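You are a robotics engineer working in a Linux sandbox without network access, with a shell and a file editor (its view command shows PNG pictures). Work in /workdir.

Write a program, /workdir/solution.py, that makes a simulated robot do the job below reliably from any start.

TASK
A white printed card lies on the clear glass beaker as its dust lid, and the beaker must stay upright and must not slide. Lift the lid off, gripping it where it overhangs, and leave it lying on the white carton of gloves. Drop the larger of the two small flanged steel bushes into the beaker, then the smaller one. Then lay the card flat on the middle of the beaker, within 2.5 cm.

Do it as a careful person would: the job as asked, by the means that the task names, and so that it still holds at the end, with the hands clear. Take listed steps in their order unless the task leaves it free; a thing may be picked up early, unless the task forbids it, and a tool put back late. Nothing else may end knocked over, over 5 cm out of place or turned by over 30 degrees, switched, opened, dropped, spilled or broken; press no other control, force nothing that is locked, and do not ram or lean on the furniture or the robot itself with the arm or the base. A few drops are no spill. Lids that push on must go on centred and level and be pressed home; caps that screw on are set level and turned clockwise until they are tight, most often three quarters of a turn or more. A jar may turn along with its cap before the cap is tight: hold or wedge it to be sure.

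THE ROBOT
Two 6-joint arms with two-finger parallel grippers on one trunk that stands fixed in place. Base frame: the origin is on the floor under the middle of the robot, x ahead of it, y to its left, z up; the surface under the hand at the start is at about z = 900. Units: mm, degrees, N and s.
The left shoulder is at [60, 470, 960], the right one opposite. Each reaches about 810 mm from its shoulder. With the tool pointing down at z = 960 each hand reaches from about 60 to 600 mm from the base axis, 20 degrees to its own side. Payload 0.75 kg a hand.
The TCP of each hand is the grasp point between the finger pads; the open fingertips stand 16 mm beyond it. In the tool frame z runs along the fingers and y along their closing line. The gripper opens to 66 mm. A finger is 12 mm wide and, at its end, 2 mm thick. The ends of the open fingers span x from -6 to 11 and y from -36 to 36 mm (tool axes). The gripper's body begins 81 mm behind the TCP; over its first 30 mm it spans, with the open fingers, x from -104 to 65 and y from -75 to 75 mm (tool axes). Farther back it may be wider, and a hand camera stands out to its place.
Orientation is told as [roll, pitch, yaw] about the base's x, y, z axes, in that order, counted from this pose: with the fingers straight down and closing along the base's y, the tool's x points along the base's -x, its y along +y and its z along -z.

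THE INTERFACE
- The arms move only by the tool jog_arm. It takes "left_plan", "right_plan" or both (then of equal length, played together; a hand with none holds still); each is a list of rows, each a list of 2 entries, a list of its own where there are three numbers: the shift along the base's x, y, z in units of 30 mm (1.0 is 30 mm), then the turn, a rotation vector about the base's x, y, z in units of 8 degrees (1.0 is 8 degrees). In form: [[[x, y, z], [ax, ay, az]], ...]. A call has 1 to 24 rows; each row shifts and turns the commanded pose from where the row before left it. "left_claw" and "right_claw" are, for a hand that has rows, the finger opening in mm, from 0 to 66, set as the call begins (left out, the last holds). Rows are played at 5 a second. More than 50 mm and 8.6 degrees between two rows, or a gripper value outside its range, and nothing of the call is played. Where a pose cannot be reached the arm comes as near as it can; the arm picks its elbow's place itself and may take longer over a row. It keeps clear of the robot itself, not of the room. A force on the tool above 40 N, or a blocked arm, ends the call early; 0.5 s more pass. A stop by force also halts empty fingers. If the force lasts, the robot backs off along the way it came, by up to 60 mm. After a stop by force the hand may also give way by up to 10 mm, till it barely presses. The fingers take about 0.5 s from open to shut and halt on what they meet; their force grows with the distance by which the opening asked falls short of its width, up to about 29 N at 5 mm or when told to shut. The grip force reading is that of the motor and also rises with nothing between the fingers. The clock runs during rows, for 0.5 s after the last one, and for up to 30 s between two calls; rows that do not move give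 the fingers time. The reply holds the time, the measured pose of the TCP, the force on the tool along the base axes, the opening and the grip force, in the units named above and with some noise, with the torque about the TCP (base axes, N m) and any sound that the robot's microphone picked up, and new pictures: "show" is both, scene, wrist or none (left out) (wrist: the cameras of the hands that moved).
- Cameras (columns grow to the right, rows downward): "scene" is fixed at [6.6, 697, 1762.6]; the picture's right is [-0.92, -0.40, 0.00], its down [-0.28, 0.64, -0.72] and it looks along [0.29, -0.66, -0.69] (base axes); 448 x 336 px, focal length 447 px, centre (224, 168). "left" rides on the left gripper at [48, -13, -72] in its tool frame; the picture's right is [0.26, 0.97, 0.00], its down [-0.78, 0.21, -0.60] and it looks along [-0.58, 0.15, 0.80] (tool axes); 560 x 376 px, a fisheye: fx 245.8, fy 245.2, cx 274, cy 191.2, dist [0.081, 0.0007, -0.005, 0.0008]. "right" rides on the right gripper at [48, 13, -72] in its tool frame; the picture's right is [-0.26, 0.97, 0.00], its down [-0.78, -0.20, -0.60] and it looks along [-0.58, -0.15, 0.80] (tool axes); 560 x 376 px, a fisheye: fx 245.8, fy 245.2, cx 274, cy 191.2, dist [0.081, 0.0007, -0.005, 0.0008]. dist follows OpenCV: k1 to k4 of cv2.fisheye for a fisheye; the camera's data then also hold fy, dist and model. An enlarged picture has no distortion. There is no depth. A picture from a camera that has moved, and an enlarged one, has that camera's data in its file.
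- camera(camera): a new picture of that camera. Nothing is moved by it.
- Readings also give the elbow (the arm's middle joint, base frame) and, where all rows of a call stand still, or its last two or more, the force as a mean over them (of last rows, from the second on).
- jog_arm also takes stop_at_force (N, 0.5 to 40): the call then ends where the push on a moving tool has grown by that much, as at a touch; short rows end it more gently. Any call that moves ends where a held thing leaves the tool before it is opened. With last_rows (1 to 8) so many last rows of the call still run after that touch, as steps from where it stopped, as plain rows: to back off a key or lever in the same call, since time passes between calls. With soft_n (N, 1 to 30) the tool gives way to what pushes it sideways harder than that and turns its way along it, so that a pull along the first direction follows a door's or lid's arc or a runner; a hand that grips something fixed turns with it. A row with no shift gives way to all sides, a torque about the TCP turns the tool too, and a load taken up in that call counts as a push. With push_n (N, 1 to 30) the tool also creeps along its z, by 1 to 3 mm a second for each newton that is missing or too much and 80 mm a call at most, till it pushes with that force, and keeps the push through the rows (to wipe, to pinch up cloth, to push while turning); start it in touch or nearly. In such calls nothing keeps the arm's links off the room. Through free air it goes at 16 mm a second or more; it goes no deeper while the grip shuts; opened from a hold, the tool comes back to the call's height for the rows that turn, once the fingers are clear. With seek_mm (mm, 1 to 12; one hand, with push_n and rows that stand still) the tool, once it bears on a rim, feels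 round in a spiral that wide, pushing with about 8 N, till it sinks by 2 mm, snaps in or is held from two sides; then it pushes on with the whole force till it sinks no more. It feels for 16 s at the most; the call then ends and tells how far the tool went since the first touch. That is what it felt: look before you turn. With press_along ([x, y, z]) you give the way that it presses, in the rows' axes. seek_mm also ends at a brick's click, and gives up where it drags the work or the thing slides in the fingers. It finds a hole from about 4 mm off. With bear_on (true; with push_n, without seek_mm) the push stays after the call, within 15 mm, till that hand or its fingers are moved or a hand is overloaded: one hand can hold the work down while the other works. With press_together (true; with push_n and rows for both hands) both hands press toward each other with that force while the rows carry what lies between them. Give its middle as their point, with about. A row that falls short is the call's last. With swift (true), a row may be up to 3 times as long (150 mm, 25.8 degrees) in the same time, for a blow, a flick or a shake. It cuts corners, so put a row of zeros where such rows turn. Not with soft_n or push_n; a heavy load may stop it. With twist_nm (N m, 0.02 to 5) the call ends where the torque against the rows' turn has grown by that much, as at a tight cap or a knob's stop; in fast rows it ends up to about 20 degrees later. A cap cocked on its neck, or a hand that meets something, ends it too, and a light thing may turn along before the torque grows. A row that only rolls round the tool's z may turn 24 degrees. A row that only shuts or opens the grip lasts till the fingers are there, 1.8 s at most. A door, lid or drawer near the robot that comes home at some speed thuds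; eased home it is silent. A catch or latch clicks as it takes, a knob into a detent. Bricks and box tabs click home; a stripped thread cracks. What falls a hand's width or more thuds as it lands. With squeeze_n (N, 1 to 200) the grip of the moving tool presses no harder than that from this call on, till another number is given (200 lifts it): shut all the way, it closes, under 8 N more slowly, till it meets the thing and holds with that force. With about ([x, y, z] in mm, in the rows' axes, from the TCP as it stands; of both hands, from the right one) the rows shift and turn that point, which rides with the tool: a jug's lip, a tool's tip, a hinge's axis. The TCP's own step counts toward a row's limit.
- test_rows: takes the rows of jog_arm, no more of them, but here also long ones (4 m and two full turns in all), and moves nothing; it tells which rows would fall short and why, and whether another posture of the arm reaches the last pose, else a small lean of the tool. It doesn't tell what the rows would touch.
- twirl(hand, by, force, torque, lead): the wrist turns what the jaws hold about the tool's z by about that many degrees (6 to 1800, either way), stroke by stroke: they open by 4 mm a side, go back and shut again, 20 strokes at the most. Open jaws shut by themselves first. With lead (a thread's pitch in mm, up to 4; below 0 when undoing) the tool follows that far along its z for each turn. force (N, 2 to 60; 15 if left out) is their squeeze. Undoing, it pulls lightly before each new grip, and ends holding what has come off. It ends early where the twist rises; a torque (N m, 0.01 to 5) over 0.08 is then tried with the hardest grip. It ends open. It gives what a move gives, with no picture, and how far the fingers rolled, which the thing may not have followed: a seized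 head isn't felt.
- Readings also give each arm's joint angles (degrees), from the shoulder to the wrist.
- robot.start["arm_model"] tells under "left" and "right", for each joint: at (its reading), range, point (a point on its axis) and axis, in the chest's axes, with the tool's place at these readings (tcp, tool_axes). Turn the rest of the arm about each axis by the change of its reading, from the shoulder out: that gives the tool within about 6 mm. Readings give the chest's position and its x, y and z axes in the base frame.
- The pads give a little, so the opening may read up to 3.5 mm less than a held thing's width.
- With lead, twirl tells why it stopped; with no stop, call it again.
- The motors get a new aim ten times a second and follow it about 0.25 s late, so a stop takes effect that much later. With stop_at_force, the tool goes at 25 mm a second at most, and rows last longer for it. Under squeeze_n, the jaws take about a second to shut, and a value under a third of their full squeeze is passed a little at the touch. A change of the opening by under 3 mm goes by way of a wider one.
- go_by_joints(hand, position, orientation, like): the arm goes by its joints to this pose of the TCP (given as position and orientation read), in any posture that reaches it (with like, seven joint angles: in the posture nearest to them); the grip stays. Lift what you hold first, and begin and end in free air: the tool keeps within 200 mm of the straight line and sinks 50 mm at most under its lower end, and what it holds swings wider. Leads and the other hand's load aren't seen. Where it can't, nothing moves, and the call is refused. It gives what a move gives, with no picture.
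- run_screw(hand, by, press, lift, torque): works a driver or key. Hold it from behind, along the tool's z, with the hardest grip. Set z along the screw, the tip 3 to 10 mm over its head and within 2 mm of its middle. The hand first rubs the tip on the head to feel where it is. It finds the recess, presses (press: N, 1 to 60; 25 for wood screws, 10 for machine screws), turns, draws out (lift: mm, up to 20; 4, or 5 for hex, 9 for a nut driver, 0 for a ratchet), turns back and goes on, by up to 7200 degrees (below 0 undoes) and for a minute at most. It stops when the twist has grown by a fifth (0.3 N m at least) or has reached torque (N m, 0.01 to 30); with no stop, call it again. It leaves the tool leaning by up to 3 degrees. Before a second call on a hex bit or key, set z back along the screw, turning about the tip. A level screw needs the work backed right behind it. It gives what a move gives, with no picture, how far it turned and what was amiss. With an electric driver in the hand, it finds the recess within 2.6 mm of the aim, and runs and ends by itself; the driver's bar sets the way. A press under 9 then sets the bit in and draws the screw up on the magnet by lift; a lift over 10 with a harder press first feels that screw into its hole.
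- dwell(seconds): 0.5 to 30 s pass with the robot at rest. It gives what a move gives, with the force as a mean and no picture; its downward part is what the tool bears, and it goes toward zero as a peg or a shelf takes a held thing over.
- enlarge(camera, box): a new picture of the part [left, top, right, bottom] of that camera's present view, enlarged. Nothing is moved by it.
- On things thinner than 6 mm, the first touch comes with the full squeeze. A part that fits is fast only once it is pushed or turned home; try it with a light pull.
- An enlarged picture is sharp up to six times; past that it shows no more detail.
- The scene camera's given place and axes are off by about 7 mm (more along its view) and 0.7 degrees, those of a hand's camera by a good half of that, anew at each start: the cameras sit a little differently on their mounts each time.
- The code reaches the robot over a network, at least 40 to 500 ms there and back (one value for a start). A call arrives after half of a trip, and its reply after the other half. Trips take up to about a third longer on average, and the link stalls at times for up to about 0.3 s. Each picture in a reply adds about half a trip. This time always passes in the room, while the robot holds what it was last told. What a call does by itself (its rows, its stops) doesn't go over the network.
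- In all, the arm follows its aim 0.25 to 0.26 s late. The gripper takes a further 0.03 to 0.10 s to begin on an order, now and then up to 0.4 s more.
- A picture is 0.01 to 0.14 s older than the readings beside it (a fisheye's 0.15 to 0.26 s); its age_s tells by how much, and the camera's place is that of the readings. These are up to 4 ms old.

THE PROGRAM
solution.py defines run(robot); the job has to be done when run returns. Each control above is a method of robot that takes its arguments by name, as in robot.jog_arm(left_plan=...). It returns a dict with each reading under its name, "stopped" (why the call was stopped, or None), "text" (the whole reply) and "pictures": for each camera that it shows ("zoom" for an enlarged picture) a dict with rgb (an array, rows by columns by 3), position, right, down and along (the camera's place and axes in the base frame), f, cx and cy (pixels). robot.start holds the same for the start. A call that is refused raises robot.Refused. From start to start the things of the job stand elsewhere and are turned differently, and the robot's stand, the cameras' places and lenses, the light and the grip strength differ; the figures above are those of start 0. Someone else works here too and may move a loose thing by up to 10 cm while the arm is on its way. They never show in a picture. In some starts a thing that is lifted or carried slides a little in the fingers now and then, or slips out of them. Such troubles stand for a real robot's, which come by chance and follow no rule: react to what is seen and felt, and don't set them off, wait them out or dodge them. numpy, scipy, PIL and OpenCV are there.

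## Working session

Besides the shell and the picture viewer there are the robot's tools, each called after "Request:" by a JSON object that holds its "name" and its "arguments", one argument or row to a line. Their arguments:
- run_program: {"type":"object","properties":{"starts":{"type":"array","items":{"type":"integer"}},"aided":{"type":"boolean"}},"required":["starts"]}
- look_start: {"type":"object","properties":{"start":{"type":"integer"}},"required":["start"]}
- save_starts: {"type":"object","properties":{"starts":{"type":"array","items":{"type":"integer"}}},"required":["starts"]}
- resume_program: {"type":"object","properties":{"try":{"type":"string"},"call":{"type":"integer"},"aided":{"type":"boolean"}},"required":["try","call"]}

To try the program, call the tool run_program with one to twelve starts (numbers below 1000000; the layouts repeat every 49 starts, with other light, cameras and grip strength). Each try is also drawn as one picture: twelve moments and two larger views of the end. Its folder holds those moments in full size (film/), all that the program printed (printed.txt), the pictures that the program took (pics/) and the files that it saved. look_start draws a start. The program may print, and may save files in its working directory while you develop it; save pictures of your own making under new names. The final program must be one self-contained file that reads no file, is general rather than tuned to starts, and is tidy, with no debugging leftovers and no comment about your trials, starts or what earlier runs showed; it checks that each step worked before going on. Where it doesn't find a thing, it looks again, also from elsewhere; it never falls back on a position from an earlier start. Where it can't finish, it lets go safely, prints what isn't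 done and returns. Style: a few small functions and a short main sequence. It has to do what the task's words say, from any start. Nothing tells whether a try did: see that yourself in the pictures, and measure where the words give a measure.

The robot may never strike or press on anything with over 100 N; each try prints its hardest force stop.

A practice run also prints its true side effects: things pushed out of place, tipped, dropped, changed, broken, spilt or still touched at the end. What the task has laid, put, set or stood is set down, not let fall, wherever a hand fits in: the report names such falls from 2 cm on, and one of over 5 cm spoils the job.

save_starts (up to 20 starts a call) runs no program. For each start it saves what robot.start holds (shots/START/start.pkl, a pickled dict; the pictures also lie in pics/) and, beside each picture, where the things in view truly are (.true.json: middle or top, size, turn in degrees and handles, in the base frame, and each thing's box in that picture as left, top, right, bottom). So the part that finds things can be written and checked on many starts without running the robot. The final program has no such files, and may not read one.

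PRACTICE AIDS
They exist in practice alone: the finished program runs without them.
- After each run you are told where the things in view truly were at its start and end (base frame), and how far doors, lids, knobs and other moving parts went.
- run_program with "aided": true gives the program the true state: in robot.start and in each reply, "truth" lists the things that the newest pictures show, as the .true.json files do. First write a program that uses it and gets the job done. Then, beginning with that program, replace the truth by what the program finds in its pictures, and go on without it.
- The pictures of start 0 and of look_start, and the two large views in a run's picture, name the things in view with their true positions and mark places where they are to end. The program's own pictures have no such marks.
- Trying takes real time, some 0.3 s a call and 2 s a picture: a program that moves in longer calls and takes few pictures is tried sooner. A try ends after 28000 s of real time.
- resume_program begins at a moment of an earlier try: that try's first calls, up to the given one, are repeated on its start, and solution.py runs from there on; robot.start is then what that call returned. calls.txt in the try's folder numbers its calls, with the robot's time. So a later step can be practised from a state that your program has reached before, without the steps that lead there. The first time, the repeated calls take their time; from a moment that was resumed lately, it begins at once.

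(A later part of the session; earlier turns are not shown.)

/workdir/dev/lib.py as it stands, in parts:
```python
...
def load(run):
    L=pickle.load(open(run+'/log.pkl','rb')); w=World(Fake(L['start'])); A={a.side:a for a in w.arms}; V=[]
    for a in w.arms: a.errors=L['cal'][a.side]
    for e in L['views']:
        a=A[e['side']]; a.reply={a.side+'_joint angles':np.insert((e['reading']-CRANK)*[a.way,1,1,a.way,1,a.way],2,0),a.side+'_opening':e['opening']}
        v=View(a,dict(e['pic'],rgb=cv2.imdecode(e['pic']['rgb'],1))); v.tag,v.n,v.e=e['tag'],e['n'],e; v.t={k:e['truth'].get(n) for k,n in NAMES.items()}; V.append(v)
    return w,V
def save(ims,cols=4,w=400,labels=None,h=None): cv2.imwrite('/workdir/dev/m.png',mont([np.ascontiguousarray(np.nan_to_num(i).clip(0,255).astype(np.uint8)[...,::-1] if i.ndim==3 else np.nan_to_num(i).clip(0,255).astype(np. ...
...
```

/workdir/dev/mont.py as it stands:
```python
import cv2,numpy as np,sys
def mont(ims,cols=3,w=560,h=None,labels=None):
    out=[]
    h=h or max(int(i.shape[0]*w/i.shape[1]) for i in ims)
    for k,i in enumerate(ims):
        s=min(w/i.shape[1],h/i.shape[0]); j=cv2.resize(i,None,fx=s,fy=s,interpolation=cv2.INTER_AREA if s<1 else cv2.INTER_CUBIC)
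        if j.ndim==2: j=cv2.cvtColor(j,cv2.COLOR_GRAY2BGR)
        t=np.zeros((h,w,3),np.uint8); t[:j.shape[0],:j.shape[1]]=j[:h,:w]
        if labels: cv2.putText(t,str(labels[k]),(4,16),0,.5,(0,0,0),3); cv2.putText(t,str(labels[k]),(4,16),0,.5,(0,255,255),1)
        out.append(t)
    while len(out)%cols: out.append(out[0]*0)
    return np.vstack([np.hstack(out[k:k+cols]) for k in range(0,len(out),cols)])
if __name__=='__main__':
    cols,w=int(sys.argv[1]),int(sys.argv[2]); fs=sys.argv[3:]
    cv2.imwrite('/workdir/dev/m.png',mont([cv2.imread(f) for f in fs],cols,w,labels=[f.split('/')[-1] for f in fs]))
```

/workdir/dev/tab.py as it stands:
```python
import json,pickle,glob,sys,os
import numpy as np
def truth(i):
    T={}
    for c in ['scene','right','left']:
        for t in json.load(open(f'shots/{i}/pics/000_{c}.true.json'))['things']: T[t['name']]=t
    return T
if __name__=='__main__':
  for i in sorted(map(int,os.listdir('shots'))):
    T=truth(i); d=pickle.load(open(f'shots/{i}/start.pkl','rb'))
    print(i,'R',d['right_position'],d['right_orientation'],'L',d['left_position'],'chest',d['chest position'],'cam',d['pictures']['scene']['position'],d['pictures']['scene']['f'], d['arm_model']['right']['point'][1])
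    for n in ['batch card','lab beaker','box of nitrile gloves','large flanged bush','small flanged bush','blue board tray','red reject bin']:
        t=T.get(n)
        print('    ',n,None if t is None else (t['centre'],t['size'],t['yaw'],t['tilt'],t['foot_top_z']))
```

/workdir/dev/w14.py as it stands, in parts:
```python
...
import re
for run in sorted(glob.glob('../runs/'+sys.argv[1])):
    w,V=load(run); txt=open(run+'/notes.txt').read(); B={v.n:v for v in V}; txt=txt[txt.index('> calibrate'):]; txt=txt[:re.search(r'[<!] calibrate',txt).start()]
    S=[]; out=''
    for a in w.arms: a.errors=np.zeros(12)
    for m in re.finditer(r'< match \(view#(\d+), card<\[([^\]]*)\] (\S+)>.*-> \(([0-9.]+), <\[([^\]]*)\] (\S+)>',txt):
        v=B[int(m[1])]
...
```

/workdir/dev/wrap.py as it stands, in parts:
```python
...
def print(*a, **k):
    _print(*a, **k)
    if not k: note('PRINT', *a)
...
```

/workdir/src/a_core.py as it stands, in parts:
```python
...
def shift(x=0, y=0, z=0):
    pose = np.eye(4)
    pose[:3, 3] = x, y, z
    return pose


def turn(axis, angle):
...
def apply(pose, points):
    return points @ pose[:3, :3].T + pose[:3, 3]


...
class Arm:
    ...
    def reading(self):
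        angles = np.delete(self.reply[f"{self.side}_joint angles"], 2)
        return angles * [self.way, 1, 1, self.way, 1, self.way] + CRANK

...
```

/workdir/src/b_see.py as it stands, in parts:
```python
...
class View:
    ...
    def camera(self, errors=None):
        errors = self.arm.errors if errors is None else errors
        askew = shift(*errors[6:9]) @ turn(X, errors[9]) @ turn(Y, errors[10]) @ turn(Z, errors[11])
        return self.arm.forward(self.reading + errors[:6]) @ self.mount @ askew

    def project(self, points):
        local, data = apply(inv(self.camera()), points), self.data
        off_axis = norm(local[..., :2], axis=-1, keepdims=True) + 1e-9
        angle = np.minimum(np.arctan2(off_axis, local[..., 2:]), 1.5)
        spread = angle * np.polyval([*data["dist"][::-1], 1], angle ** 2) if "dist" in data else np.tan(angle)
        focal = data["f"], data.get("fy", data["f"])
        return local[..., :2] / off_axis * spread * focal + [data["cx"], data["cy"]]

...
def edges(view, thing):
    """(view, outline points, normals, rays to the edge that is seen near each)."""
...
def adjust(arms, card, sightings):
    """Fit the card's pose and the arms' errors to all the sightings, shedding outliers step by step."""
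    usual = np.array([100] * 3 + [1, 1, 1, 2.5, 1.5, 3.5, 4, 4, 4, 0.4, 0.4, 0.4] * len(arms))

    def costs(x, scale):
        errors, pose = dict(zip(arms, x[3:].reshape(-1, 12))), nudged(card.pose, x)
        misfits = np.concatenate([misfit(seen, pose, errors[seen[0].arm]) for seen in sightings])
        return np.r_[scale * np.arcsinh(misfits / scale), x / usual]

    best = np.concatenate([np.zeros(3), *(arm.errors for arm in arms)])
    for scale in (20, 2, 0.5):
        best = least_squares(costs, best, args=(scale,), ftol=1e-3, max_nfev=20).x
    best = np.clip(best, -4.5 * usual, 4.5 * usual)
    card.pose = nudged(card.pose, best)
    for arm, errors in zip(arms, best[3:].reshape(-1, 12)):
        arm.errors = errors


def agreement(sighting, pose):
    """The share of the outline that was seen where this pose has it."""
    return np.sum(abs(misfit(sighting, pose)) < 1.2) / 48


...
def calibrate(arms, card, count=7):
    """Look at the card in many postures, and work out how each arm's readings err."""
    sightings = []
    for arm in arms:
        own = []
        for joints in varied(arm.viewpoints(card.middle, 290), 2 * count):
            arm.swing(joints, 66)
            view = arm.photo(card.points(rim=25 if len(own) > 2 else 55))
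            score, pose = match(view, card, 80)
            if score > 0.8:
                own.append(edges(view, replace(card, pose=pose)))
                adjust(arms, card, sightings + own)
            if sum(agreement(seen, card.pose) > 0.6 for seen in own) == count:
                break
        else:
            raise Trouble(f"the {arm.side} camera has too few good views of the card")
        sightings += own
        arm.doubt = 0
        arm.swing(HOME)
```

```bash
cd /workdir && sed -i 's/for seen in own) == count:/for seen in own) >= count:/; s/2.5, 1.5, 3.5, 4, 4, 4, 0.4/2.5, 1.5, 3.5, 4, 4, 6, 0.4/' src/b_see.py && cd dev && cat > w15.py <<'E'
from lib import *
import re
run='../runs/'+sys.argv[1]
w,V=load(run); txt=open(run+'/notes.txt').read(); B={v.n:v for v in V}; txt=txt[txt.index('> calibrate'):]; txt=txt[:re.search(r'[<!] calibrate',txt).start()]
S=[]; ims=[];lab=[]
for a in w.arms: a.errors=np.zeros(12)
for m in re.finditer(r'< match \(view#(\d+), card<\[([^\]]*)\] (\S+)>.*-> \(([0-9.]+), <\[([^\]]*)\] (\S+)>',txt):
    v=B[int(m[1])]
    if w.card.pose is None: w.card.pose=shift(*map(float,m[2].split()))@turn(Z,float(m[3]))
    keep=v.arm.errors; v.arm.errors=v.e['errors']; e=edges(v,replace(w.card,pose=shift(*map(float,m[5].split()))@turn(Z,float(m[6])))); v.arm.errors=keep
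    if float(m[4])>.8: S.append(e); adjust(w.arms,w.card,S)
    if v.arm.side=='left':
        print(v.n,m[4],v.reading.round().astype(int),v.arm.errors,[int(10*agreement(s,w.card.pose)) for s in S if s[0].arm is v.arm])
        im=v.rgb.copy()
        for p in v.project(apply(v.camera(),e[3])): cv2.circle(im,tuple(p.astype(int)),3,(255,0,0),-1)
        ims.append(im); lab.append(str(v.n))
save(ims,5,260,lab,260)
E
python w15.py 017_start75
```

```text
59 0.97 [ -44   23   55  -12   57 -117] [ 0.2 -0.1 -0.1 -0.4 -0.6 -1.2  0.1  0.3  0.9  0.  -0.  -0. ] [10]
63 0.98 [-68  11 101  94  35 132] [ 0.2 -0.   0.4 -0.8 -1.5 -0.8 -2.   1.4 -0.7  0.  -0.  -0. ] [10, 9]
66 0.83 [-23  39  38 -36  81 132] [  2.4   0.7   2.7  -0.1  -1.2  -2.1   5.4 -11.6 -27.    1.8  -0.   -0.1] [1, 1, 0]
69 0.65 [-80  34  58  63  80  44] [  2.4   0.7   2.7  -0.1  -1.2  -2.1   5.4 -11.6 -27.    1.8  -0.   -0.1] [1, 1, 0]
73 0.94 [-27  14  94 -87  47 -19] [  2.7   3.3  -0.6  -2.   -0.4   2.1   3.6 -18.  -15.1   1.5   0.    0. ] [5, 2, 1, 9]
75 0.92 [-32  29  44 -36  80 -23] [  0.5   4.4  -2.1  -1.2  -0.8   0.6 -12.7  -9.9 -16.5   0.5  -0.2  -0. ] [5, 5, 1, 9, 2]
78 0.65 [-47   8  79   5  48  66] [  0.5   4.4  -2.1  -1.2  -0.8   0.6 -12.7  -9.9 -16.5   0.5  -0.2  -0. ] [5, 5, 1, 9, 2]
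81 0.97 [-74  26  61  58  66 159] [  0.6   4.2  -1.7  -1.1  -0.9   0.3 -12.9  -6.8 -19.3   0.9  -0.4  -0.1] [2, 7, 1, 7, 2, 7]
86 0.97 [ -50  -28  118  -12   15 -110] [  0.5   4.2  -1.6  -1.1  -0.9  -0.1 -12.   -5.9 -20.4   1.   -0.7  -0.3] [2, 7, 1, 6, 2, 8, 7]
89 0.84 [ -30    7   94  -58   31 -158] [ 0.1 -0.2  0.4 -0.8 -1.7 -0.8 -3.8  2.2  3.9  0.3  0.1  0.1] [10, 9, 0, 9, 9, 9, 8, 8]
```

View /workdir/dev/m.png

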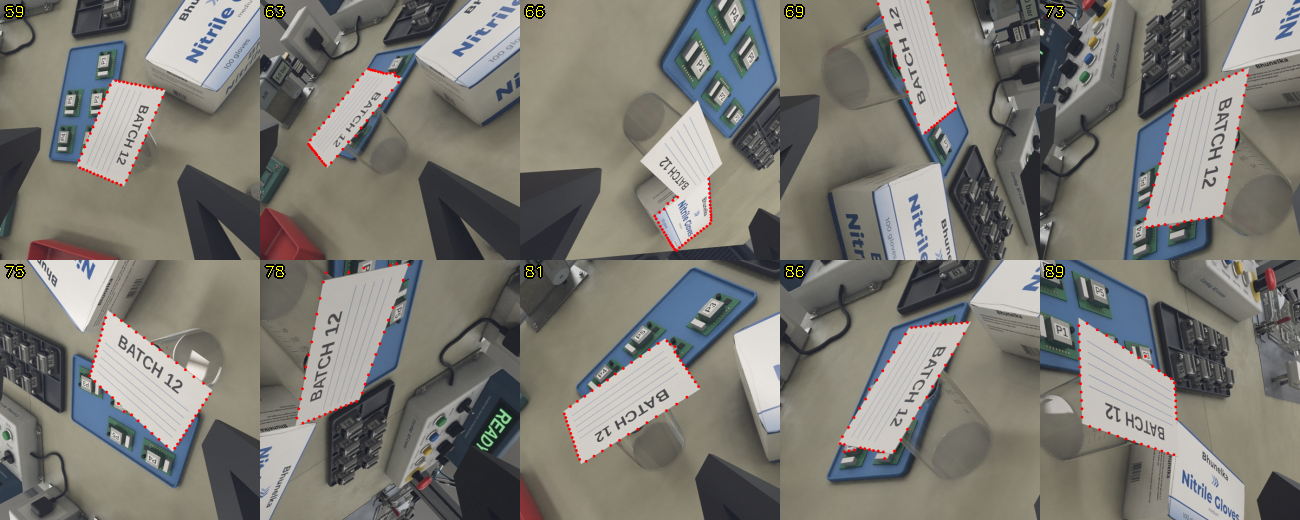

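```bash
cd /workdir && wc -l src/*.py && cat src/a_core.py src/b_see.py
```

```text
  319 src/a_core.py
  205 src/b_see.py
   61 src/c_world.py
  117 src/d_plan.py
  210 src/e_main.py
  912 total
"""Take the card off the beaker, drop both bushes in, and lay the card back.

Lengths are in mm and angles in degrees; a pose is a 4 x 4 matrix in the base frame.
"""
from dataclasses import dataclass, replace
from functools import cache, partial
from itertools import cycle, product

import cv2
import numpy as np
from numpy.linalg import inv, norm
from scipy import ndimage, signal
from scipy.optimize import least_squares
from scipy.spatial.transform import Rotation

BENCH = 900      # height of the bench top
TRAVEL = 1020    # above this height the hand clears all that stands on the bench
BACK = 690       # tall equipment may stand beyond this x
MARGIN = 8       # room that the hand leaves round what it must not touch
EMPTY = 0.5      # shut fingers that read less than this hold nothing
DOUBT = 40       # to an arm that is not calibrated, things may seem this much higher or lower than they are
X, Y, Z = range(3)


class Trouble(Exception):
    """A step did not work."""


# ---------------------------------------------------------------- geometry

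def sin(angle):
    return np.sin(np.radians(angle))


def cos(angle):
    return np.cos(np.radians(angle))


def atan(y, x):
    return np.degrees(np.arctan2(y, x))


def shift(x=0, y=0, z=0):
    pose = np.eye(4)
    pose[:3, 3] = x, y, z
    return pose


def turn(axis, angle):
    i, j = (axis + 1) % 3, (axis + 2) % 3
    pose = np.eye(4)
    pose[i, i] = pose[j, j] = cos(angle)
    pose[j, i] = sin(angle)
    pose[i, j] = -pose[j, i]
    return pose


def aim(heading, pitch, roll=0):
    """Axes whose z points along a compass heading and dips by pitch."""
    return turn(Z, heading) @ turn(Y, 90 + pitch) @ turn(Z, roll)


def apply(pose, points):
    return points @ pose[:3, :3].T + pose[:3, 3]


def lattice(*axes):
    return np.stack(np.meshgrid(*axes, indexing="ij"), axis=-1).squeeze().astype(float)


def block(*spans, step=18):
    """Points that fill a box, given as (low, high) along each axis."""
    return lattice(*(np.linspace(a, b, int(np.ceil((b - a) / step)) + 1) for a, b in spans)).reshape(-1, 3)


@dataclass(eq=False)
class Thing:
    """An upright box or cylinder; its pose is that of the middle of its top."""
    name: str
    length: float
    width: float
    height: float
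    sure: float          # the score at which it counts as seen
    rings: tuple = ()    # of a round thing: (width, depth below the top) of the circles that show on it
    marks: tuple = None  # of a printed thing: (points, normals) of the print's edges, once learnt
    pose: np.ndarray = None

    @property
    def middle(self):
        return self.pose[:3, 3]

    @property
    def grain(self):
        """The step in which it is sought."""
        return max(self.width / (70 if self.rings or self.marks else 35), 0.5)

    @property
    def turns(self):
        """The turns in which it looks different."""
        return [0] if self.rings else range(-180, 180, 2) if self.marks else range(-90, 90, 2)

    def points(self, rim=0, step=18):
        """Points that fill the thing's box, widened by rim."""
        a, b = self.length / 2 + rim, self.width / 2 + rim
        return apply(self.pose, block((-a, a), (-b, b), (-self.height, 0), step=step))

    def outline(self):
        """Points on the edge of the top and their outward normals, in the thing's own frame."""
        angles = np.arange(0, 360, 7.5) if self.rings else np.repeat([0, 90, 180, 270], 12)
        normals = np.column_stack([cos(angles), sin(angles), 0 * angles])
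        along = 0 if self.rings else np.tile(np.linspace(-0.88, 0.88, 12), 4)[:, None]
        return (normals + along * apply(turn(Z, 90), normals)) * [self.length / 2, self.width / 2, 0], normals

    def beside(self, points):
        """How far the points lie outside the outline, seen from above."""
        local = abs(apply(inv(self.pose), points)[..., :2])
        if self.rings:
            return norm(local, axis=-1) - self.width / 2
        out = local - [self.length / 2, self.width / 2]
        return norm(np.maximum(out, 0), axis=-1) + np.minimum(out.max(axis=-1), 0)


# ---------------------------------------------------------------- arms

HOME = np.array([0, -7, 66, 0, 100, 0])
LIMITS = np.array([[-100, -55, 30, -163, 14, -163],  # with a straighter elbow, friction reads as a large force
                   [100, 77, 142, 163, 118, 163]])
CRANK = np.array([0, 11.3, -11.3, 0, 0, 0])  # the upper arm is cranked by this angle
TIP = shift(3.5, 0, 17)                      # the fingertips in the tool frame
FINGER = np.array([[-80, -24, 24, 6, 29], [-60, -28, 28, 6, 29], [-40, -24, 24, 5, 26],
                   [0, -8, 13, 1.5, 9], [17, -1, 9, 0, 2]])  # z, span of x, span of y
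BODY = np.vstack([block((-42, 39), (-80, 80), (-114, -76)), block((-44, 44), (-48, 48), (-230, -130)),
                  block((-118, -40), (-29, 29), (-147, -79)), block((40, 71), (-29, 29), (-94, -66))])


@cache
def hand_points(jaws):
    """The shape of the hand at this opening, in the tool frame."""
    z = np.linspace(-80, 17, 13)
    x0, x1, y0, y1 = (np.interp(z, FINGER[:, 0], column) for column in FINGER.T[1:])
    fingers = [np.column_stack([x, side * (y + jaws / 2), z])
               for x, y, side in product((x0, (x0 + x1) / 2, x1), (y0, y1), (1, -1))]
    return np.vstack([BODY, *fingers])


def strain(joints):
    """A cost that grows near the joints' limits and is infinite beyond them."""
    room = np.minimum(joints - LIMITS[0], LIMITS[1] - joints)
    return np.sum(np.maximum(18 - room, 0) ** 2) / 30 if room.min() > 0 else np.inf


def rows_between(start, end):
    move = end[:3, 3] - start[:3, 3]
    spin = Rotation.from_matrix(end[:3, :3] @ start[:3, :3].T).as_rotvec(degrees=True)
    count = int(max(norm(move) / 45, norm(spin) / 8)) + 1
    return [[(move / count / 30).tolist(), (spin / count / 8).tolist()]] * count


class Arm:
    """One arm. Its joints and pose are the readings corrected by its calibration."""

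    def __init__(self, robot, side):
        self.robot, self.side, self.reply = robot, side, robot.start
        model = robot.start["arm_model"][side]
        chain = np.vstack([np.array(model["point"])[[1, 3, 5]], model["tcp"]])
        self.shoulder = chain[0] + robot.start["chest position"]
        self.links = norm(np.diff(chain, axis=0), axis=1)
        self.way = np.sign(model["axis"][0][Z])
        self.eye = shift(48, 13 * self.way, -72) @ turn(Y, -18) @ turn(X, 7.5 * self.way)  # looks between the fingers
        self.errors = np.zeros(12)  # of six joints, of the camera's place and of its axes
        self.doubt = DOUBT
        self.command = self.lead(self.joints)
        self.put_back = None        # while it holds something: how to return that to its place
        self.lens = View(self, robot.start["pictures"][side])

    @property
    def reading(self):
        angles = np.delete(self.reply[f"{self.side}_joint angles"], 2)
        return angles * [self.way, 1, 1, self.way, 1, self.way] + CRANK

    @property
    def joints(self):
        return self.reading + self.errors[:6]

    @property
    def pose(self):
        return self.forward(self.joints)

    @property
    def opening(self):
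        return self.reply[f"{self.side}_opening"]

    def forward(self, joints):
        pose = shift(*self.shoulder)
        for axis, angle, length in zip((Z, Y, Y, Z, Y, Z), joints, (0, *self.links[:2], 0, 0, self.links[2])):
            pose = pose @ turn(axis, angle) @ shift(z=length)
        return pose

    def inverse(self, pose):
        """The joint angles for a pose; out of reach, those of the stretched arm."""
        upper, lower, hand = self.links
        wrist = pose[:3, 3] - hand * pose[:3, Z] - self.shoulder
        elbow = np.degrees(np.arccos(np.clip((wrist @ wrist - upper ** 2 - lower ** 2) / (2 * upper * lower), -1, 1)))
        shoulder = atan(norm(wrist[:2]), wrist[Z]) - atan(lower * sin(elbow), upper + lower * cos(elbow))
        waist = atan(wrist[Y], wrist[X])
        rest = turn(Y, -shoulder - elbow) @ turn(Z, -waist) @ pose
        return np.array([waist, shoulder, elbow, atan(rest[Y, Z], rest[X, Z]),
                         atan(norm(rest[:2, Z]), rest[Z, Z]), atan(rest[Z, Y], -rest[Z, X])])

    def effort(self, poses):
        """The cost of going through these poses; infinite where the arm cannot."""
        path = np.array([self.inverse(pose) for pose in poses])
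        return max(map(strain, path)) if abs(np.diff(path, axis=0)).max() < 60 else np.inf

    def lead(self, joints, lean=0):
        """The command that brings the soft joints to these angles against sag and friction."""
        out = self.links[:2] @ sin([joints[1], joints[1] + joints[2]])
        sag = np.array([0, out / 340, 0.45, 0, 0, 0])
        friction = np.array([0.15, 0.8 + out / 1550, 0.45, 0.18, 0.2, 0.25])
        return self.forward(joints - self.errors[:6] - sag + lean * friction)

    def halt(self, why):
        self.command = self.lead(self.joints)
        raise Trouble(f"the {self.side} arm {why}")

    def play(self, rows, jaws=None):
        claw = {} if jaws is None else {f"{self.side}_claw": jaws}
        for first in range(0, len(rows), 24):
            self.reply = self.robot.jog_arm(**{f"{self.side}_plan": rows[first:first + 24]}, **claw)
            if self.reply["stopped"]:
                if self.opening < EMPTY:
                    self.put_back = None
                self.halt(self.reply["stopped"])

    def grip(self, jaws):
        self.put_back = None
        self.play([[[0, 0, 0], [0, 0, 0]]] * 2, jaws)

    def grasp(self, thing, thickness, put_back):
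        jaws = self.opening
        self.grip(0)
        if not EMPTY < self.opening < thickness + 2:
            self.grip(jaws)
            raise Trouble(f"the {self.side} hand has missed the {thing.name}")
        self.put_back = put_back

    def let_go(self):
        """Put back what is held, or draw the empty hand out from among the things."""
        if self.put_back:
            self.put_back()
        elif apply(self.pose, hand_points(0))[:, Z].min() < TRAVEL:
            self.glide(self.pose @ shift(z=-40), 8, 20)
            self.glide(raised(self.pose), 15, 20)
        self.put_back = None

    def follow(self, path, jaws=None):
        """Play a path of joint angles, and learn from where the hand comes to rest."""
        lean, commands = 0, [self.command]
        for last, joints in zip([self.joints, *path], path):
            lean = np.clip(lean + (joints - last) / 0.08, -1, 1)
            commands.append(self.lead(joints, lean))
        commands += [commands[-1], commands[-1], self.lead(path[-1])]
        self.play([row for pair in zip(commands, commands[1:]) for row in rows_between(*pair)], jaws)
        miss = norm((self.pose - self.forward(path[-1]))[:3, 3])
        if miss > 25:
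            self.halt(f"is {miss:.0f} mm off its path")
        self.command = self.lead(path[-1] + 0.6 * (self.joints - path[-1]))
        return miss

    def glide(self, goal, step=8, within=1.8):
        """Move in a straight line, by step at each row, and settle at the goal."""
        for _ in range(4):
            start = self.pose
            move = goal[:3, 3] - start[:3, 3]
            shares = np.linspace(0, 1, int(norm(move) / step) + 3)[1:]
            miss = self.follow([self.inverse(start + share * (goal - start)) for share in shares])
            if miss < within:
                return
        if miss > within + 4:
            raise Trouble(f"the {self.side} hand stays {miss:.0f} mm short of its aim")

    def swing(self, goal, jaws=None, load=()):
        """Go through free air to these joint angles, drawing the arm in as far as needed."""
        points = np.vstack([hand_points(66), *load])
        start = self.joints
        time = np.linspace(0, 180, int(norm((goal - start) * [2, 2, 1.5, 1, 1, 1]) / 7) + 4)[:, None]
        for tuck in np.linspace(0, 1, 8):
            path = start + (goal - start) * (1 - cos(time)) / 2
            path[:, 1:3] += tuck * sin(time) * (HOME - path)[:, 1:3]
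            swept = np.array([apply(self.forward(joints), points) for joints in path])
            low, far = swept[..., Z].min(axis=1), swept[..., X].max(axis=1)
            if low.min() > min(TRAVEL, low[0], low[-1]) - 4 and far.max() < max(BACK, far[0], far[-1]) + 4:
                break
        self.follow(path[1:], jaws)

    def viewpoints(self, target, distance):
        """(cost, joint angles) for looking at a point, the steepest and nearest views first."""
        found = []
        for far, pitch, heading, roll in product((1, 1.25, 1.5, 2), (90, 75, 60, 45, 32), range(0, 360, 20),
                                                 range(-120, 121, 60)):
            pose = shift(*target) @ aim(heading, pitch, roll) @ shift(z=-far * distance) @ inv(self.eye)
            joints = self.inverse(pose)
            cost = strain(joints) + (90 - pitch) / 2 + 50 * (far - 1) + norm(joints - self.joints) / 30
            if cost < np.inf and self.links[:2] @ sin(np.cumsum(joints[1:3])) > 150:
                if apply(pose, hand_points(66))[:, Z].min() > TRAVEL:
                    found.append((cost, joints))
        return sorted(found, key=lambda pair: pair[0])

    def photo(self, points=None):
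        """A picture from the hand: all that it sees, or enlarged on these points."""
        if points is None:
            return View(self, self.robot.camera(camera=self.side)["pictures"][self.side])
        self.lens.reading = self.reading
        size = np.array(self.lens.rgb.shape[1::-1])
        pixels = np.clip(self.lens.project(points), 16, size - 16)
        box = np.r_[pixels.min(axis=0) - 12, pixels.max(axis=0) + 12].astype(int).tolist()
        return View(self, self.robot.enlarge(camera=self.side, box=box)["pictures"]["zoom"])


# ---------------------------------------------------------------- seeing

TONES = np.array([[0.4, 0, 0.6], [-1.5, -1.5, 3]])  # lightness and blueness from red, green and blue


class View:
    """A picture from a hand, placed in the room by that arm's calibration."""

    def __init__(self, arm, picture):
        self.arm, self.reading, self.jaws = arm, arm.reading, round(arm.opening)
        self.data, self.rgb = picture, picture["rgb"]
        given = np.eye(4)
        given[:3] = np.column_stack([picture[key] for key in ("right", "down", "along", "position")])
        self.mount = inv(arm.forward(self.reading)) @ given

    def camera(self, errors=None):
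        errors = self.arm.errors if errors is None else errors
        askew = shift(*errors[6:9]) @ turn(X, errors[9]) @ turn(Y, errors[10]) @ turn(Z, errors[11])
        return self.arm.forward(self.reading + errors[:6]) @ self.mount @ askew

    def project(self, points):
        local, data = apply(inv(self.camera()), points), self.data
        off_axis = norm(local[..., :2], axis=-1, keepdims=True) + 1e-9
        angle = np.minimum(np.arctan2(off_axis, local[..., 2:]), 1.5)
        spread = angle * np.polyval([*data["dist"][::-1], 1], angle ** 2) if "dist" in data else np.tan(angle)
        focal = data["f"], data.get("fy", data["f"])
        return local[..., :2] / off_axis * spread * focal + [data["cx"], data["cy"]]

    def sample(self, image, points):
        """The values of an image of this view at a 2-d array of points; NaN outside the picture."""
        pixels = (self.project(points) - 0.5).astype(np.float32)
        return cv2.remap(image.astype(np.float32), pixels, None, cv2.INTER_LINEAR, borderValue=[np.nan] * 3)

    def colours(self, points):
        return self.sample(cv2.GaussianBlur(self.rgb + 30.0, (0, 0), 0.7), points)

    def shows(self, points):
        """Which of a 2-d array of points are in the picture and not behind a finger."""
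        eye = self.camera()[:3, 3]
        fingers = apply(self.arm.forward(self.reading + self.arm.errors[:6]), hand_points(self.jaws)[len(BODY):])
        aside = norm(np.cross((points - eye)[..., None, :], fingers - eye), axis=-1).min(axis=-1)
        return (aside > 10 * norm(points - eye, axis=-1)) & np.isfinite(self.colours(points)[..., 0])

    def bare(self):
        """Which pixels have the hue of the beige bench top."""
        red, green, blue = np.log(cv2.GaussianBlur(self.rgb + 1.0, (0, 0), 1.2)).transpose(2, 0, 1)
        hue = np.stack([red - green, blue - green], axis=-1)
        beige = (abs(hue - [0.04, -0.17]) < 0.12).all(axis=-1) & (green > np.log(80))
        if not beige.any():
            return beige
        return (abs(hue - np.median(hue[beige], axis=0)) < 0.06).all(axis=-1) & (green > np.median(green[beige]) - 0.5)


def grid(reach, step):
    return lattice(*(step * np.arange(-cells, cells + 1) for cells in np.rint(np.broadcast_to(reach, 2) / step)), 0)


def edge_field(view, points, signed):
    """The edges that show on a grid of points, as complex numbers of size 0 to 1.

    Signed, they point from light to dark; otherwise their angle is doubled, and a change of hue counts too.
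    """
    tones = ndimage.gaussian_filter(np.log(view.colours(points)) @ TONES.T, (1, 1, 0))
    slope = np.nan_to_num(np.tensordot([1, 1j], np.gradient(tones, axis=(0, 1)), 1))
    if signed:
        return -slope[..., 0] / np.hypot(abs(slope[..., 0]), 0.025)
    return np.sum(slope ** 2, axis=-1) / (np.sum(abs(slope) ** 2, axis=-1) + 0.02 ** 2)


def fitness(view, thing, reach, step):
    """How well the thing's edges show, from 0 to 1, for each of its turns and each shift on a grid."""
    patterns = [(depth, replace(thing, length=width, width=width).outline()) for width, depth in thing.rings]
    patterns = patterns or [(0, thing.marks or thing.outline())]
    pad, total = int(np.hypot(thing.length, thing.width) / 2 / step) + 2, 0
    padded = grid((np.rint(np.divide(reach, step)) + pad) * step, step)
    for depth, pattern in patterns:
        field = edge_field(view, apply(thing.pose @ shift(z=-depth), padded), not thing.rings).astype(np.complex64)
        scores = []
        for yaw in thing.turns:
            points, normals = apply(turn(Z, yaw), np.array(pattern))
            stencil = np.zeros((2 * pad + 1, 2 * pad + 1), np.complex64)
            np.add.at(stencil, tuple(np.rint(points[:, :2].T / step).astype(int) + pad),
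                      (normals @ [1, 1j, 0]) ** (2 if thing.rings else 1) / len(points))
            scores.append(signal.correlate(field, stencil, "valid", "fft").real)
        total += np.array(scores) / len(patterns)
    return total


def match(view, thing, reach):
    """(score, pose): where the thing is best seen within reach of its present pose."""
    poses = [shift(z=off) @ thing.pose for off in range(-view.arm.doubt, view.arm.doubt + 1, 10)]
    scores = np.array([fitness(view, replace(thing, pose=pose), reach, thing.grain) for pose in poses])
    level, k, i, j = np.unravel_index(scores.argmax(), scores.shape)
    return float(scores.max()), poses[level] @ shift(*grid(reach, thing.grain)[i, j]) @ turn(Z, thing.turns[k])


def learn(view, thing, sure):
    """Note the print on the thing's top, which tells it from other white things better than its outline does."""
    points = grid((thing.length / 2 - 3, thing.width / 2 - 3), thing.grain / 2)
    field = edge_field(view, apply(thing.pose, points), True)
    inked = abs(field) > 0.7
    thing.marks = points[inked], np.column_stack([field.real[inked], field.imag[inked], 0 * inked[inked]])
    thing.sure = sure


def candidates(views, thing, top):
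    """Poses at this height where the views together suggest the thing amid bare bench, the likeliest first."""
    anywhere, reach, step = replace(thing, pose=shift(430, 0, top), marks=None), (260, 540), max(thing.width / 26, 1)
    points, votes = apply(anywhere.pose, grid(reach, step)), 0
    for view in views:
        amid = ndimage.uniform_filter(np.nan_to_num(view.sample(view.bare(), points)), int(2.5 * thing.length / step))
        votes += np.minimum(amid, 0.5) * ndimage.maximum_filter(fitness(view, anywhere, reach, step).max(axis=0), 9) ** 6
    votes = ndimage.gaussian_filter(votes, 3)
    for _ in range(4):
        point = points[np.unravel_index(votes.argmax(), votes.shape)]
        votes[norm(points - point, axis=-1) < thing.width + 10] = 0
        yield shift(*point)


def change(before, after, points):
    """How much two views differ on a grid of points, leaving aside the light, slight shifts and thin lines."""
    old, new = (np.log(view.colours(points)) @ TONES.T for view in (before, after))
    new -= np.nanmedian(new - old, axis=(0, 1))
    excess = new - np.clip(new, ndimage.minimum_filter(old, (5, 5, 1)), ndimage.maximum_filter(old, (5, 5, 1)))
    return ndimage.minimum_filter(np.nan_to_num(norm(excess, axis=-1)) * before.shows(points) * after.shows(points), 4)


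def edges(view, thing):
    """(view, outline points, normals, rays to the edge that is seen near each)."""
    points, normals = thing.outline()
    across = np.arange(-6, 6.01, 0.1)
    probes = apply(thing.pose, points[:, None] + across[:, None] * normals[:, None])
    drop = np.nan_to_num(-ndimage.gaussian_filter1d(view.colours(probes) @ TONES[0], 5, order=1))
    seen = probes[np.arange(len(points)), drop.argmax(axis=1)]
    clear = drop.max(axis=1) > 0.8
    return view, points[clear], normals[clear], apply(inv(view.camera()), seen[clear])


def misfit(sighting, pose, errors=None):
    """How far the seen edges lie outside the outline of a thing at this pose."""
    view, points, normals, rays = sighting
    camera = inv(pose) @ view.camera(errors)
    rays = rays @ camera[:3, :3].T
    hits = camera[:3, 3] - rays * camera[Z, 3] / rays[:, 2:]
    return np.sum((hits - points) * normals, axis=1)


def nudged(pose, change):
    return pose @ shift(*change[:2]) @ turn(Z, change[2])


def adjust(arms, card, sightings):
    """Fit the card's pose and the arms' errors to all the sightings, shedding outliers step by step."""
    usual = np.array([100] * 3 + [1, 1, 1, 2.5, 1.5, 3.5, 4, 4, 6, 0.4, 0.4, 0.4] * len(arms))

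    def costs(x, scale):
        errors, pose = dict(zip(arms, x[3:].reshape(-1, 12))), nudged(card.pose, x)
        misfits = np.concatenate([misfit(seen, pose, errors[seen[0].arm]) for seen in sightings])
        return np.r_[scale * np.arcsinh(misfits / scale), x / usual]

    best = np.concatenate([np.zeros(3), *(arm.errors for arm in arms)])
    for scale in (20, 2, 0.5):
        best = least_squares(costs, best, args=(scale,), ftol=1e-3, max_nfev=20).x
    best = np.clip(best, -4.5 * usual, 4.5 * usual)
    card.pose = nudged(card.pose, best)
    for arm, errors in zip(arms, best[3:].reshape(-1, 12)):
        arm.errors = errors


def agreement(sighting, pose):
    """The share of the outline that was seen where this pose has it."""
    return np.sum(abs(misfit(sighting, pose)) < 1.2) / 48


def varied(viewpoints, count):
    """Good viewpoints, each as unlike the earlier ones as can be."""
    costs, postures = (np.array([pair[k] for pair in viewpoints]) for k in (0, 1))
    novelty = np.full(len(costs), 1000.0)
    for _ in range(min(count, len(costs))):
        joints = postures[np.argmax(novelty - 1.5 * costs)]
        novelty = np.minimum(novelty, norm((postures - joints) * [2, 2, 2, 1, 2, 1], axis=1))
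        yield joints


def calibrate(arms, card, count=7):
    """Look at the card in many postures, and work out how each arm's readings err."""
    sightings = []
    for arm in arms:
        own = []
        for joints in varied(arm.viewpoints(card.middle, 290), 2 * count):
            arm.swing(joints, 66)
            view = arm.photo(card.points(rim=25 if len(own) > 2 else 55))
            score, pose = match(view, card, 80)
            if score > 0.8:
                own.append(edges(view, replace(card, pose=pose)))
                adjust(arms, card, sightings + own)
            if sum(agreement(seen, card.pose) > 0.6 for seen in own) >= count:
                break
        else:
            raise Trouble(f"the {arm.side} camera has too few good views of the card")
        sightings += own
        arm.doubt = 0
        arm.swing(HOME)
```

```bash
cd /workdir && cat src/c_world.py src/d_plan.py
```

```text
# ---------------------------------------------------------------- the things on the bench

CELL = 5
PLAN = lattice(np.arange(0, 800, CELL), np.arange(-750, 750, CELL), BENCH)


def map_clutter(views, known):
    """How high unknown things may stand on each cell of the plan: wherever bare bench shows, the air is free."""
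    heights = np.full(PLAN.shape[:2], 60)
    for view in views:
        bare = view.bare()
        for height in range(0, 60, 10):
            free = view.sample(bare, PLAN + [0, 0, height]) > 0.9
            heights[free] = np.minimum(heights[free], height)
    heights[:np.argmax(np.mean(heights == 0, axis=1) > 0.4)] = 0  # in front of the bench
    for thing in known:
        heights[thing.beside(PLAN) < 15] = 0
    return ndimage.grey_dilation(ndimage.grey_opening(heights, 3), 7)


class World:
    """The arms, the things of the job, and the clutter round them."""

    def __init__(self, robot):
        self.arms = [Arm(robot, "right"), Arm(robot, "left")]
        self.card = Thing("card", 127, 76, 2, 0.87)
        self.beaker = Thing("beaker", 71, 71, 95, 0.38, ((71, 0), (67, 92)))
        self.carton = Thing("carton", 211, 117, 66, 0.82)
        self.bushes = [Thing("large bush", 25, 25, 22, 0.66, ((25, 0), (5.8, 0))),
                       Thing("small bush", 18, 18, 20, 0.66, ((17.6, 0), (3.8, 0)))]
        self.views, self.clutter = [], None
        self.before_drop = []              # views of the beaker from before a bush was lowered into it
        self.asides = cycle((0, 12, -12))  # how far each survey is turned aside

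    def nearest(self, thing):
        return min(self.arms, key=lambda arm: norm(arm.shoulder - thing.middle))

    def park(self, but=None):
        for arm in self.arms:
            if arm is not but and abs(arm.joints - HOME).max() > 10:
                arm.swing(HOME, 66)

    def standing(self, but):
        return [thing for thing in (self.beaker, self.carton, *self.bushes) if thing is not but and thing.pose is not None]

    def vacant(self, point, wanted):
        return all(thing.beside(point) > 0 for thing in self.standing(but=wanted))

    def clear(self, pose, jaws, wanted=None, margin=MARGIN):
        """Whether the hand at this pose keeps its distance from everything but the wanted thing."""
        points = apply(pose, hand_points(jaws))
        cells = (points - PLAN[0, 0])[:, :2].T / CELL
        if (points[:, Z] < BENCH + 3 + ndimage.map_coordinates(self.clutter, cells, order=0, mode="nearest")).any():
            return False
        for thing in self.standing(but=wanted):
            aside = thing.beside(points) if thing is self.beaker else np.maximum(thing.beside(points), 0)
            if np.hypot(aside, np.maximum(points[:, Z] - thing.middle[Z], 0)).min() < margin:
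                return False
        return True


# ---------------------------------------------------------------- planning

CARD_JAWS = 30   # the opening with which the fingers go round the card's edge
NO_WAY = np.inf, None


def cheapest(options):
    return min(options, key=lambda option: option[0], default=NO_WAY)


def raised(pose, *load):
    """The pose lifted straight up until the hand and its load may travel."""
    lowest = apply(pose, np.vstack([hand_points(66), *load]))[:, Z].min()
    return shift(z=max(TRAVEL - lowest, 0) + 10) @ pose


def card_grips(card):
    """(cost, frame): points near the card's ends to pinch, x being the way that the fingers point."""
    for end, skew, inset in product((0, 180), range(-90, 91, 15), (17, 11)):
        spot = shift(inset - card.length / 2, (inset - card.width / 2) * sin(skew), -card.height / 2)
        yield (skew / 30) ** 2 + 6 * (17 - inset), turn(Z, end) @ spot @ turn(Z, skew)


def scoop(world, arm, card, support, grip, roll):
    """(cost, poses) to come beside the card, get round its edge, tip it up on its far side and lift it.

    The hand is too bulky to come in level, so it dips as little as it can. Backwards, the poses lay the card down.
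    """
    pinch, sheet = card.pose @ grip, card.points(step=5)
    if norm(pinch[:3, 3] - arm.shoulder) > arm.links.sum() + 15:
        return NO_WAY
    span = apply(inv(pinch), sheet[support.beside(sheet) < 2])[:, X].max(initial=0)
    hold = aim(0, 0, roll) @ inv(TIP)
    load = apply(inv(pinch @ hold), card.points())
    best = NO_WAY
    for pitch in range(8, 33, 4):
        cost = pitch ** 2 / 12
        if cost >= best[0]:
            break
        under = pinch @ shift(z=-CARD_JAWS / 2) @ turn(Y, pitch) @ shift(z=CARD_JAWS / 2) @ hold
        beside = shift(*-50 * pinch[:3, X]) @ under
        held = pinch @ shift(span, 0, 2) @ turn(Y, pitch) @ shift(-span) @ hold
        if cost + arm.effort([beside, under, held]) >= best[0]:
            continue
        poses = [raised(beside), beside, under, held, raised(held, load)]
        cost += arm.effort(poses)
        if cost < best[0] and all(world.clear(pose, CARD_JAWS) for pose in (under, beside, held)):
            best = cost, poses
    return best


def places(card, grip, support):
    """(cost, pose) for laying the card on the beaker, or on the carton with the gripped part standing out."""
    top = support.pose @ shift(z=card.height)
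    if support.rings:
        return [(6 * abs(sin(yaw)), top @ turn(Z, yaw)) for yaw in range(0, 360, 15)]
    found = []
    for side, along, slant in product(range(0, 360, 90), np.linspace(-1, 1, 9), range(-45, 46, 15)):
        out, wide = abs(turn(Z, side)[:2, :2]) @ [support.length / 2, support.width / 2]
        pose = (top @ turn(Z, side) @ shift(out + 17, along * wide)
                @ turn(Z, slant - atan(grip[Y, 3], grip[X, 3])) @ shift(*-grip[:2, 3]))
        if support.beside(pose[:3, 3]) < -22:
            found.append(((norm((pose - top)[:3, 3]) / 19) ** 3, pose))
    return found


def tipping(arm, start, end):
    """A cost for how far the card leaves the level halfway through the swing between two poses."""
    return 25 * (1 - arm.forward((arm.inverse(start) + arm.inverse(end)) / 2)[Z, Y] * np.sign(start[Z, Y]))


def plan_card(world, source, target):
    """(arm, poses that pick the card up, poses that would pick it up from the target, its pose there)."""
    card, picks, best = world.card, [], NO_WAY
    for arm, (cost, grip), roll in product(world.arms, card_grips(card), (90, -90)):
        effort, pick = scoop(world, arm, card, source, grip, roll)
        picks.append((cost + effort + 2 * (roll * arm.way < 0), arm, grip, roll, pick))
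    for cost, arm, grip, roll, pick in sorted(picks, key=lambda option: option[0]):
        for extra, pose in sorted(places(card, grip, target), key=lambda option: option[0]) if pick else []:
            if cost + extra + 5 >= best[0]:
                break
            effort, lay = scoop(world, arm, replace(card, pose=pose), target, grip, roll)
            if lay:
                best = cheapest([best, (cost + extra + effort + tipping(arm, pick[-1], lay[-1]), (arm, pick, lay, pose))])
    if best[1] is None:
        raise Trouble(f"neither arm can take the card from the {source.name} to the {target.name}")
    return best[1]


def approach(world, arm, point, jaws, bush):
    """(cost, [pose above, pose]) that brings the pads to a point, as steeply as the arm and the room allow."""
    options = []
    for heading, pitch, roll in product(range(0, 360, 10), range(90, 19, -10), (0, 180)):
        pose = shift(*point) @ aim(heading, pitch, roll) @ shift(-2.5, 0, -3)
        poses = [shift(z=max(TRAVEL + 35 - point[Z], 30)) @ pose, pose]
        options.append((arm.effort(poses) + (90 - pitch) ** 2 / 100 + abs(arm.inverse(pose)[5]) / 60, poses))
    options = sorted((option for option in options if option[0] < np.inf), key=lambda option: option[0])
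    return cheapest(next(((cost + extra, poses) for cost, poses in options
                          if world.clear(poses[1], jaws, bush, margin)), NO_WAY)
                    for extra, margin in ((0, 2 * MARGIN), (6, MARGIN)))


def plan_bush(world, bush):
    """(arm, poses that pick the bush up, poses that bring it into the beaker's mouth)."""
    options = []
    for arm in world.arms:
        cost, pick = approach(world, arm, [*bush.middle[:2], BENCH + 19], bush.width + 18, bush)
        drops = [(approach(world, arm, world.beaker.middle + [0, 0, over], bush.width + 6, bush), over)
                 for over in (0, 15, 30)]
        extra, drop = cheapest((effort + over, poses) for (effort, poses), over in drops)
        options.append((cost + extra, (arm, pick, drop)))
    cost, plan = cheapest(options)
    if cost == np.inf:
        raise Trouble(f"neither arm can take the {bush.name} to the beaker")
    return plan
```

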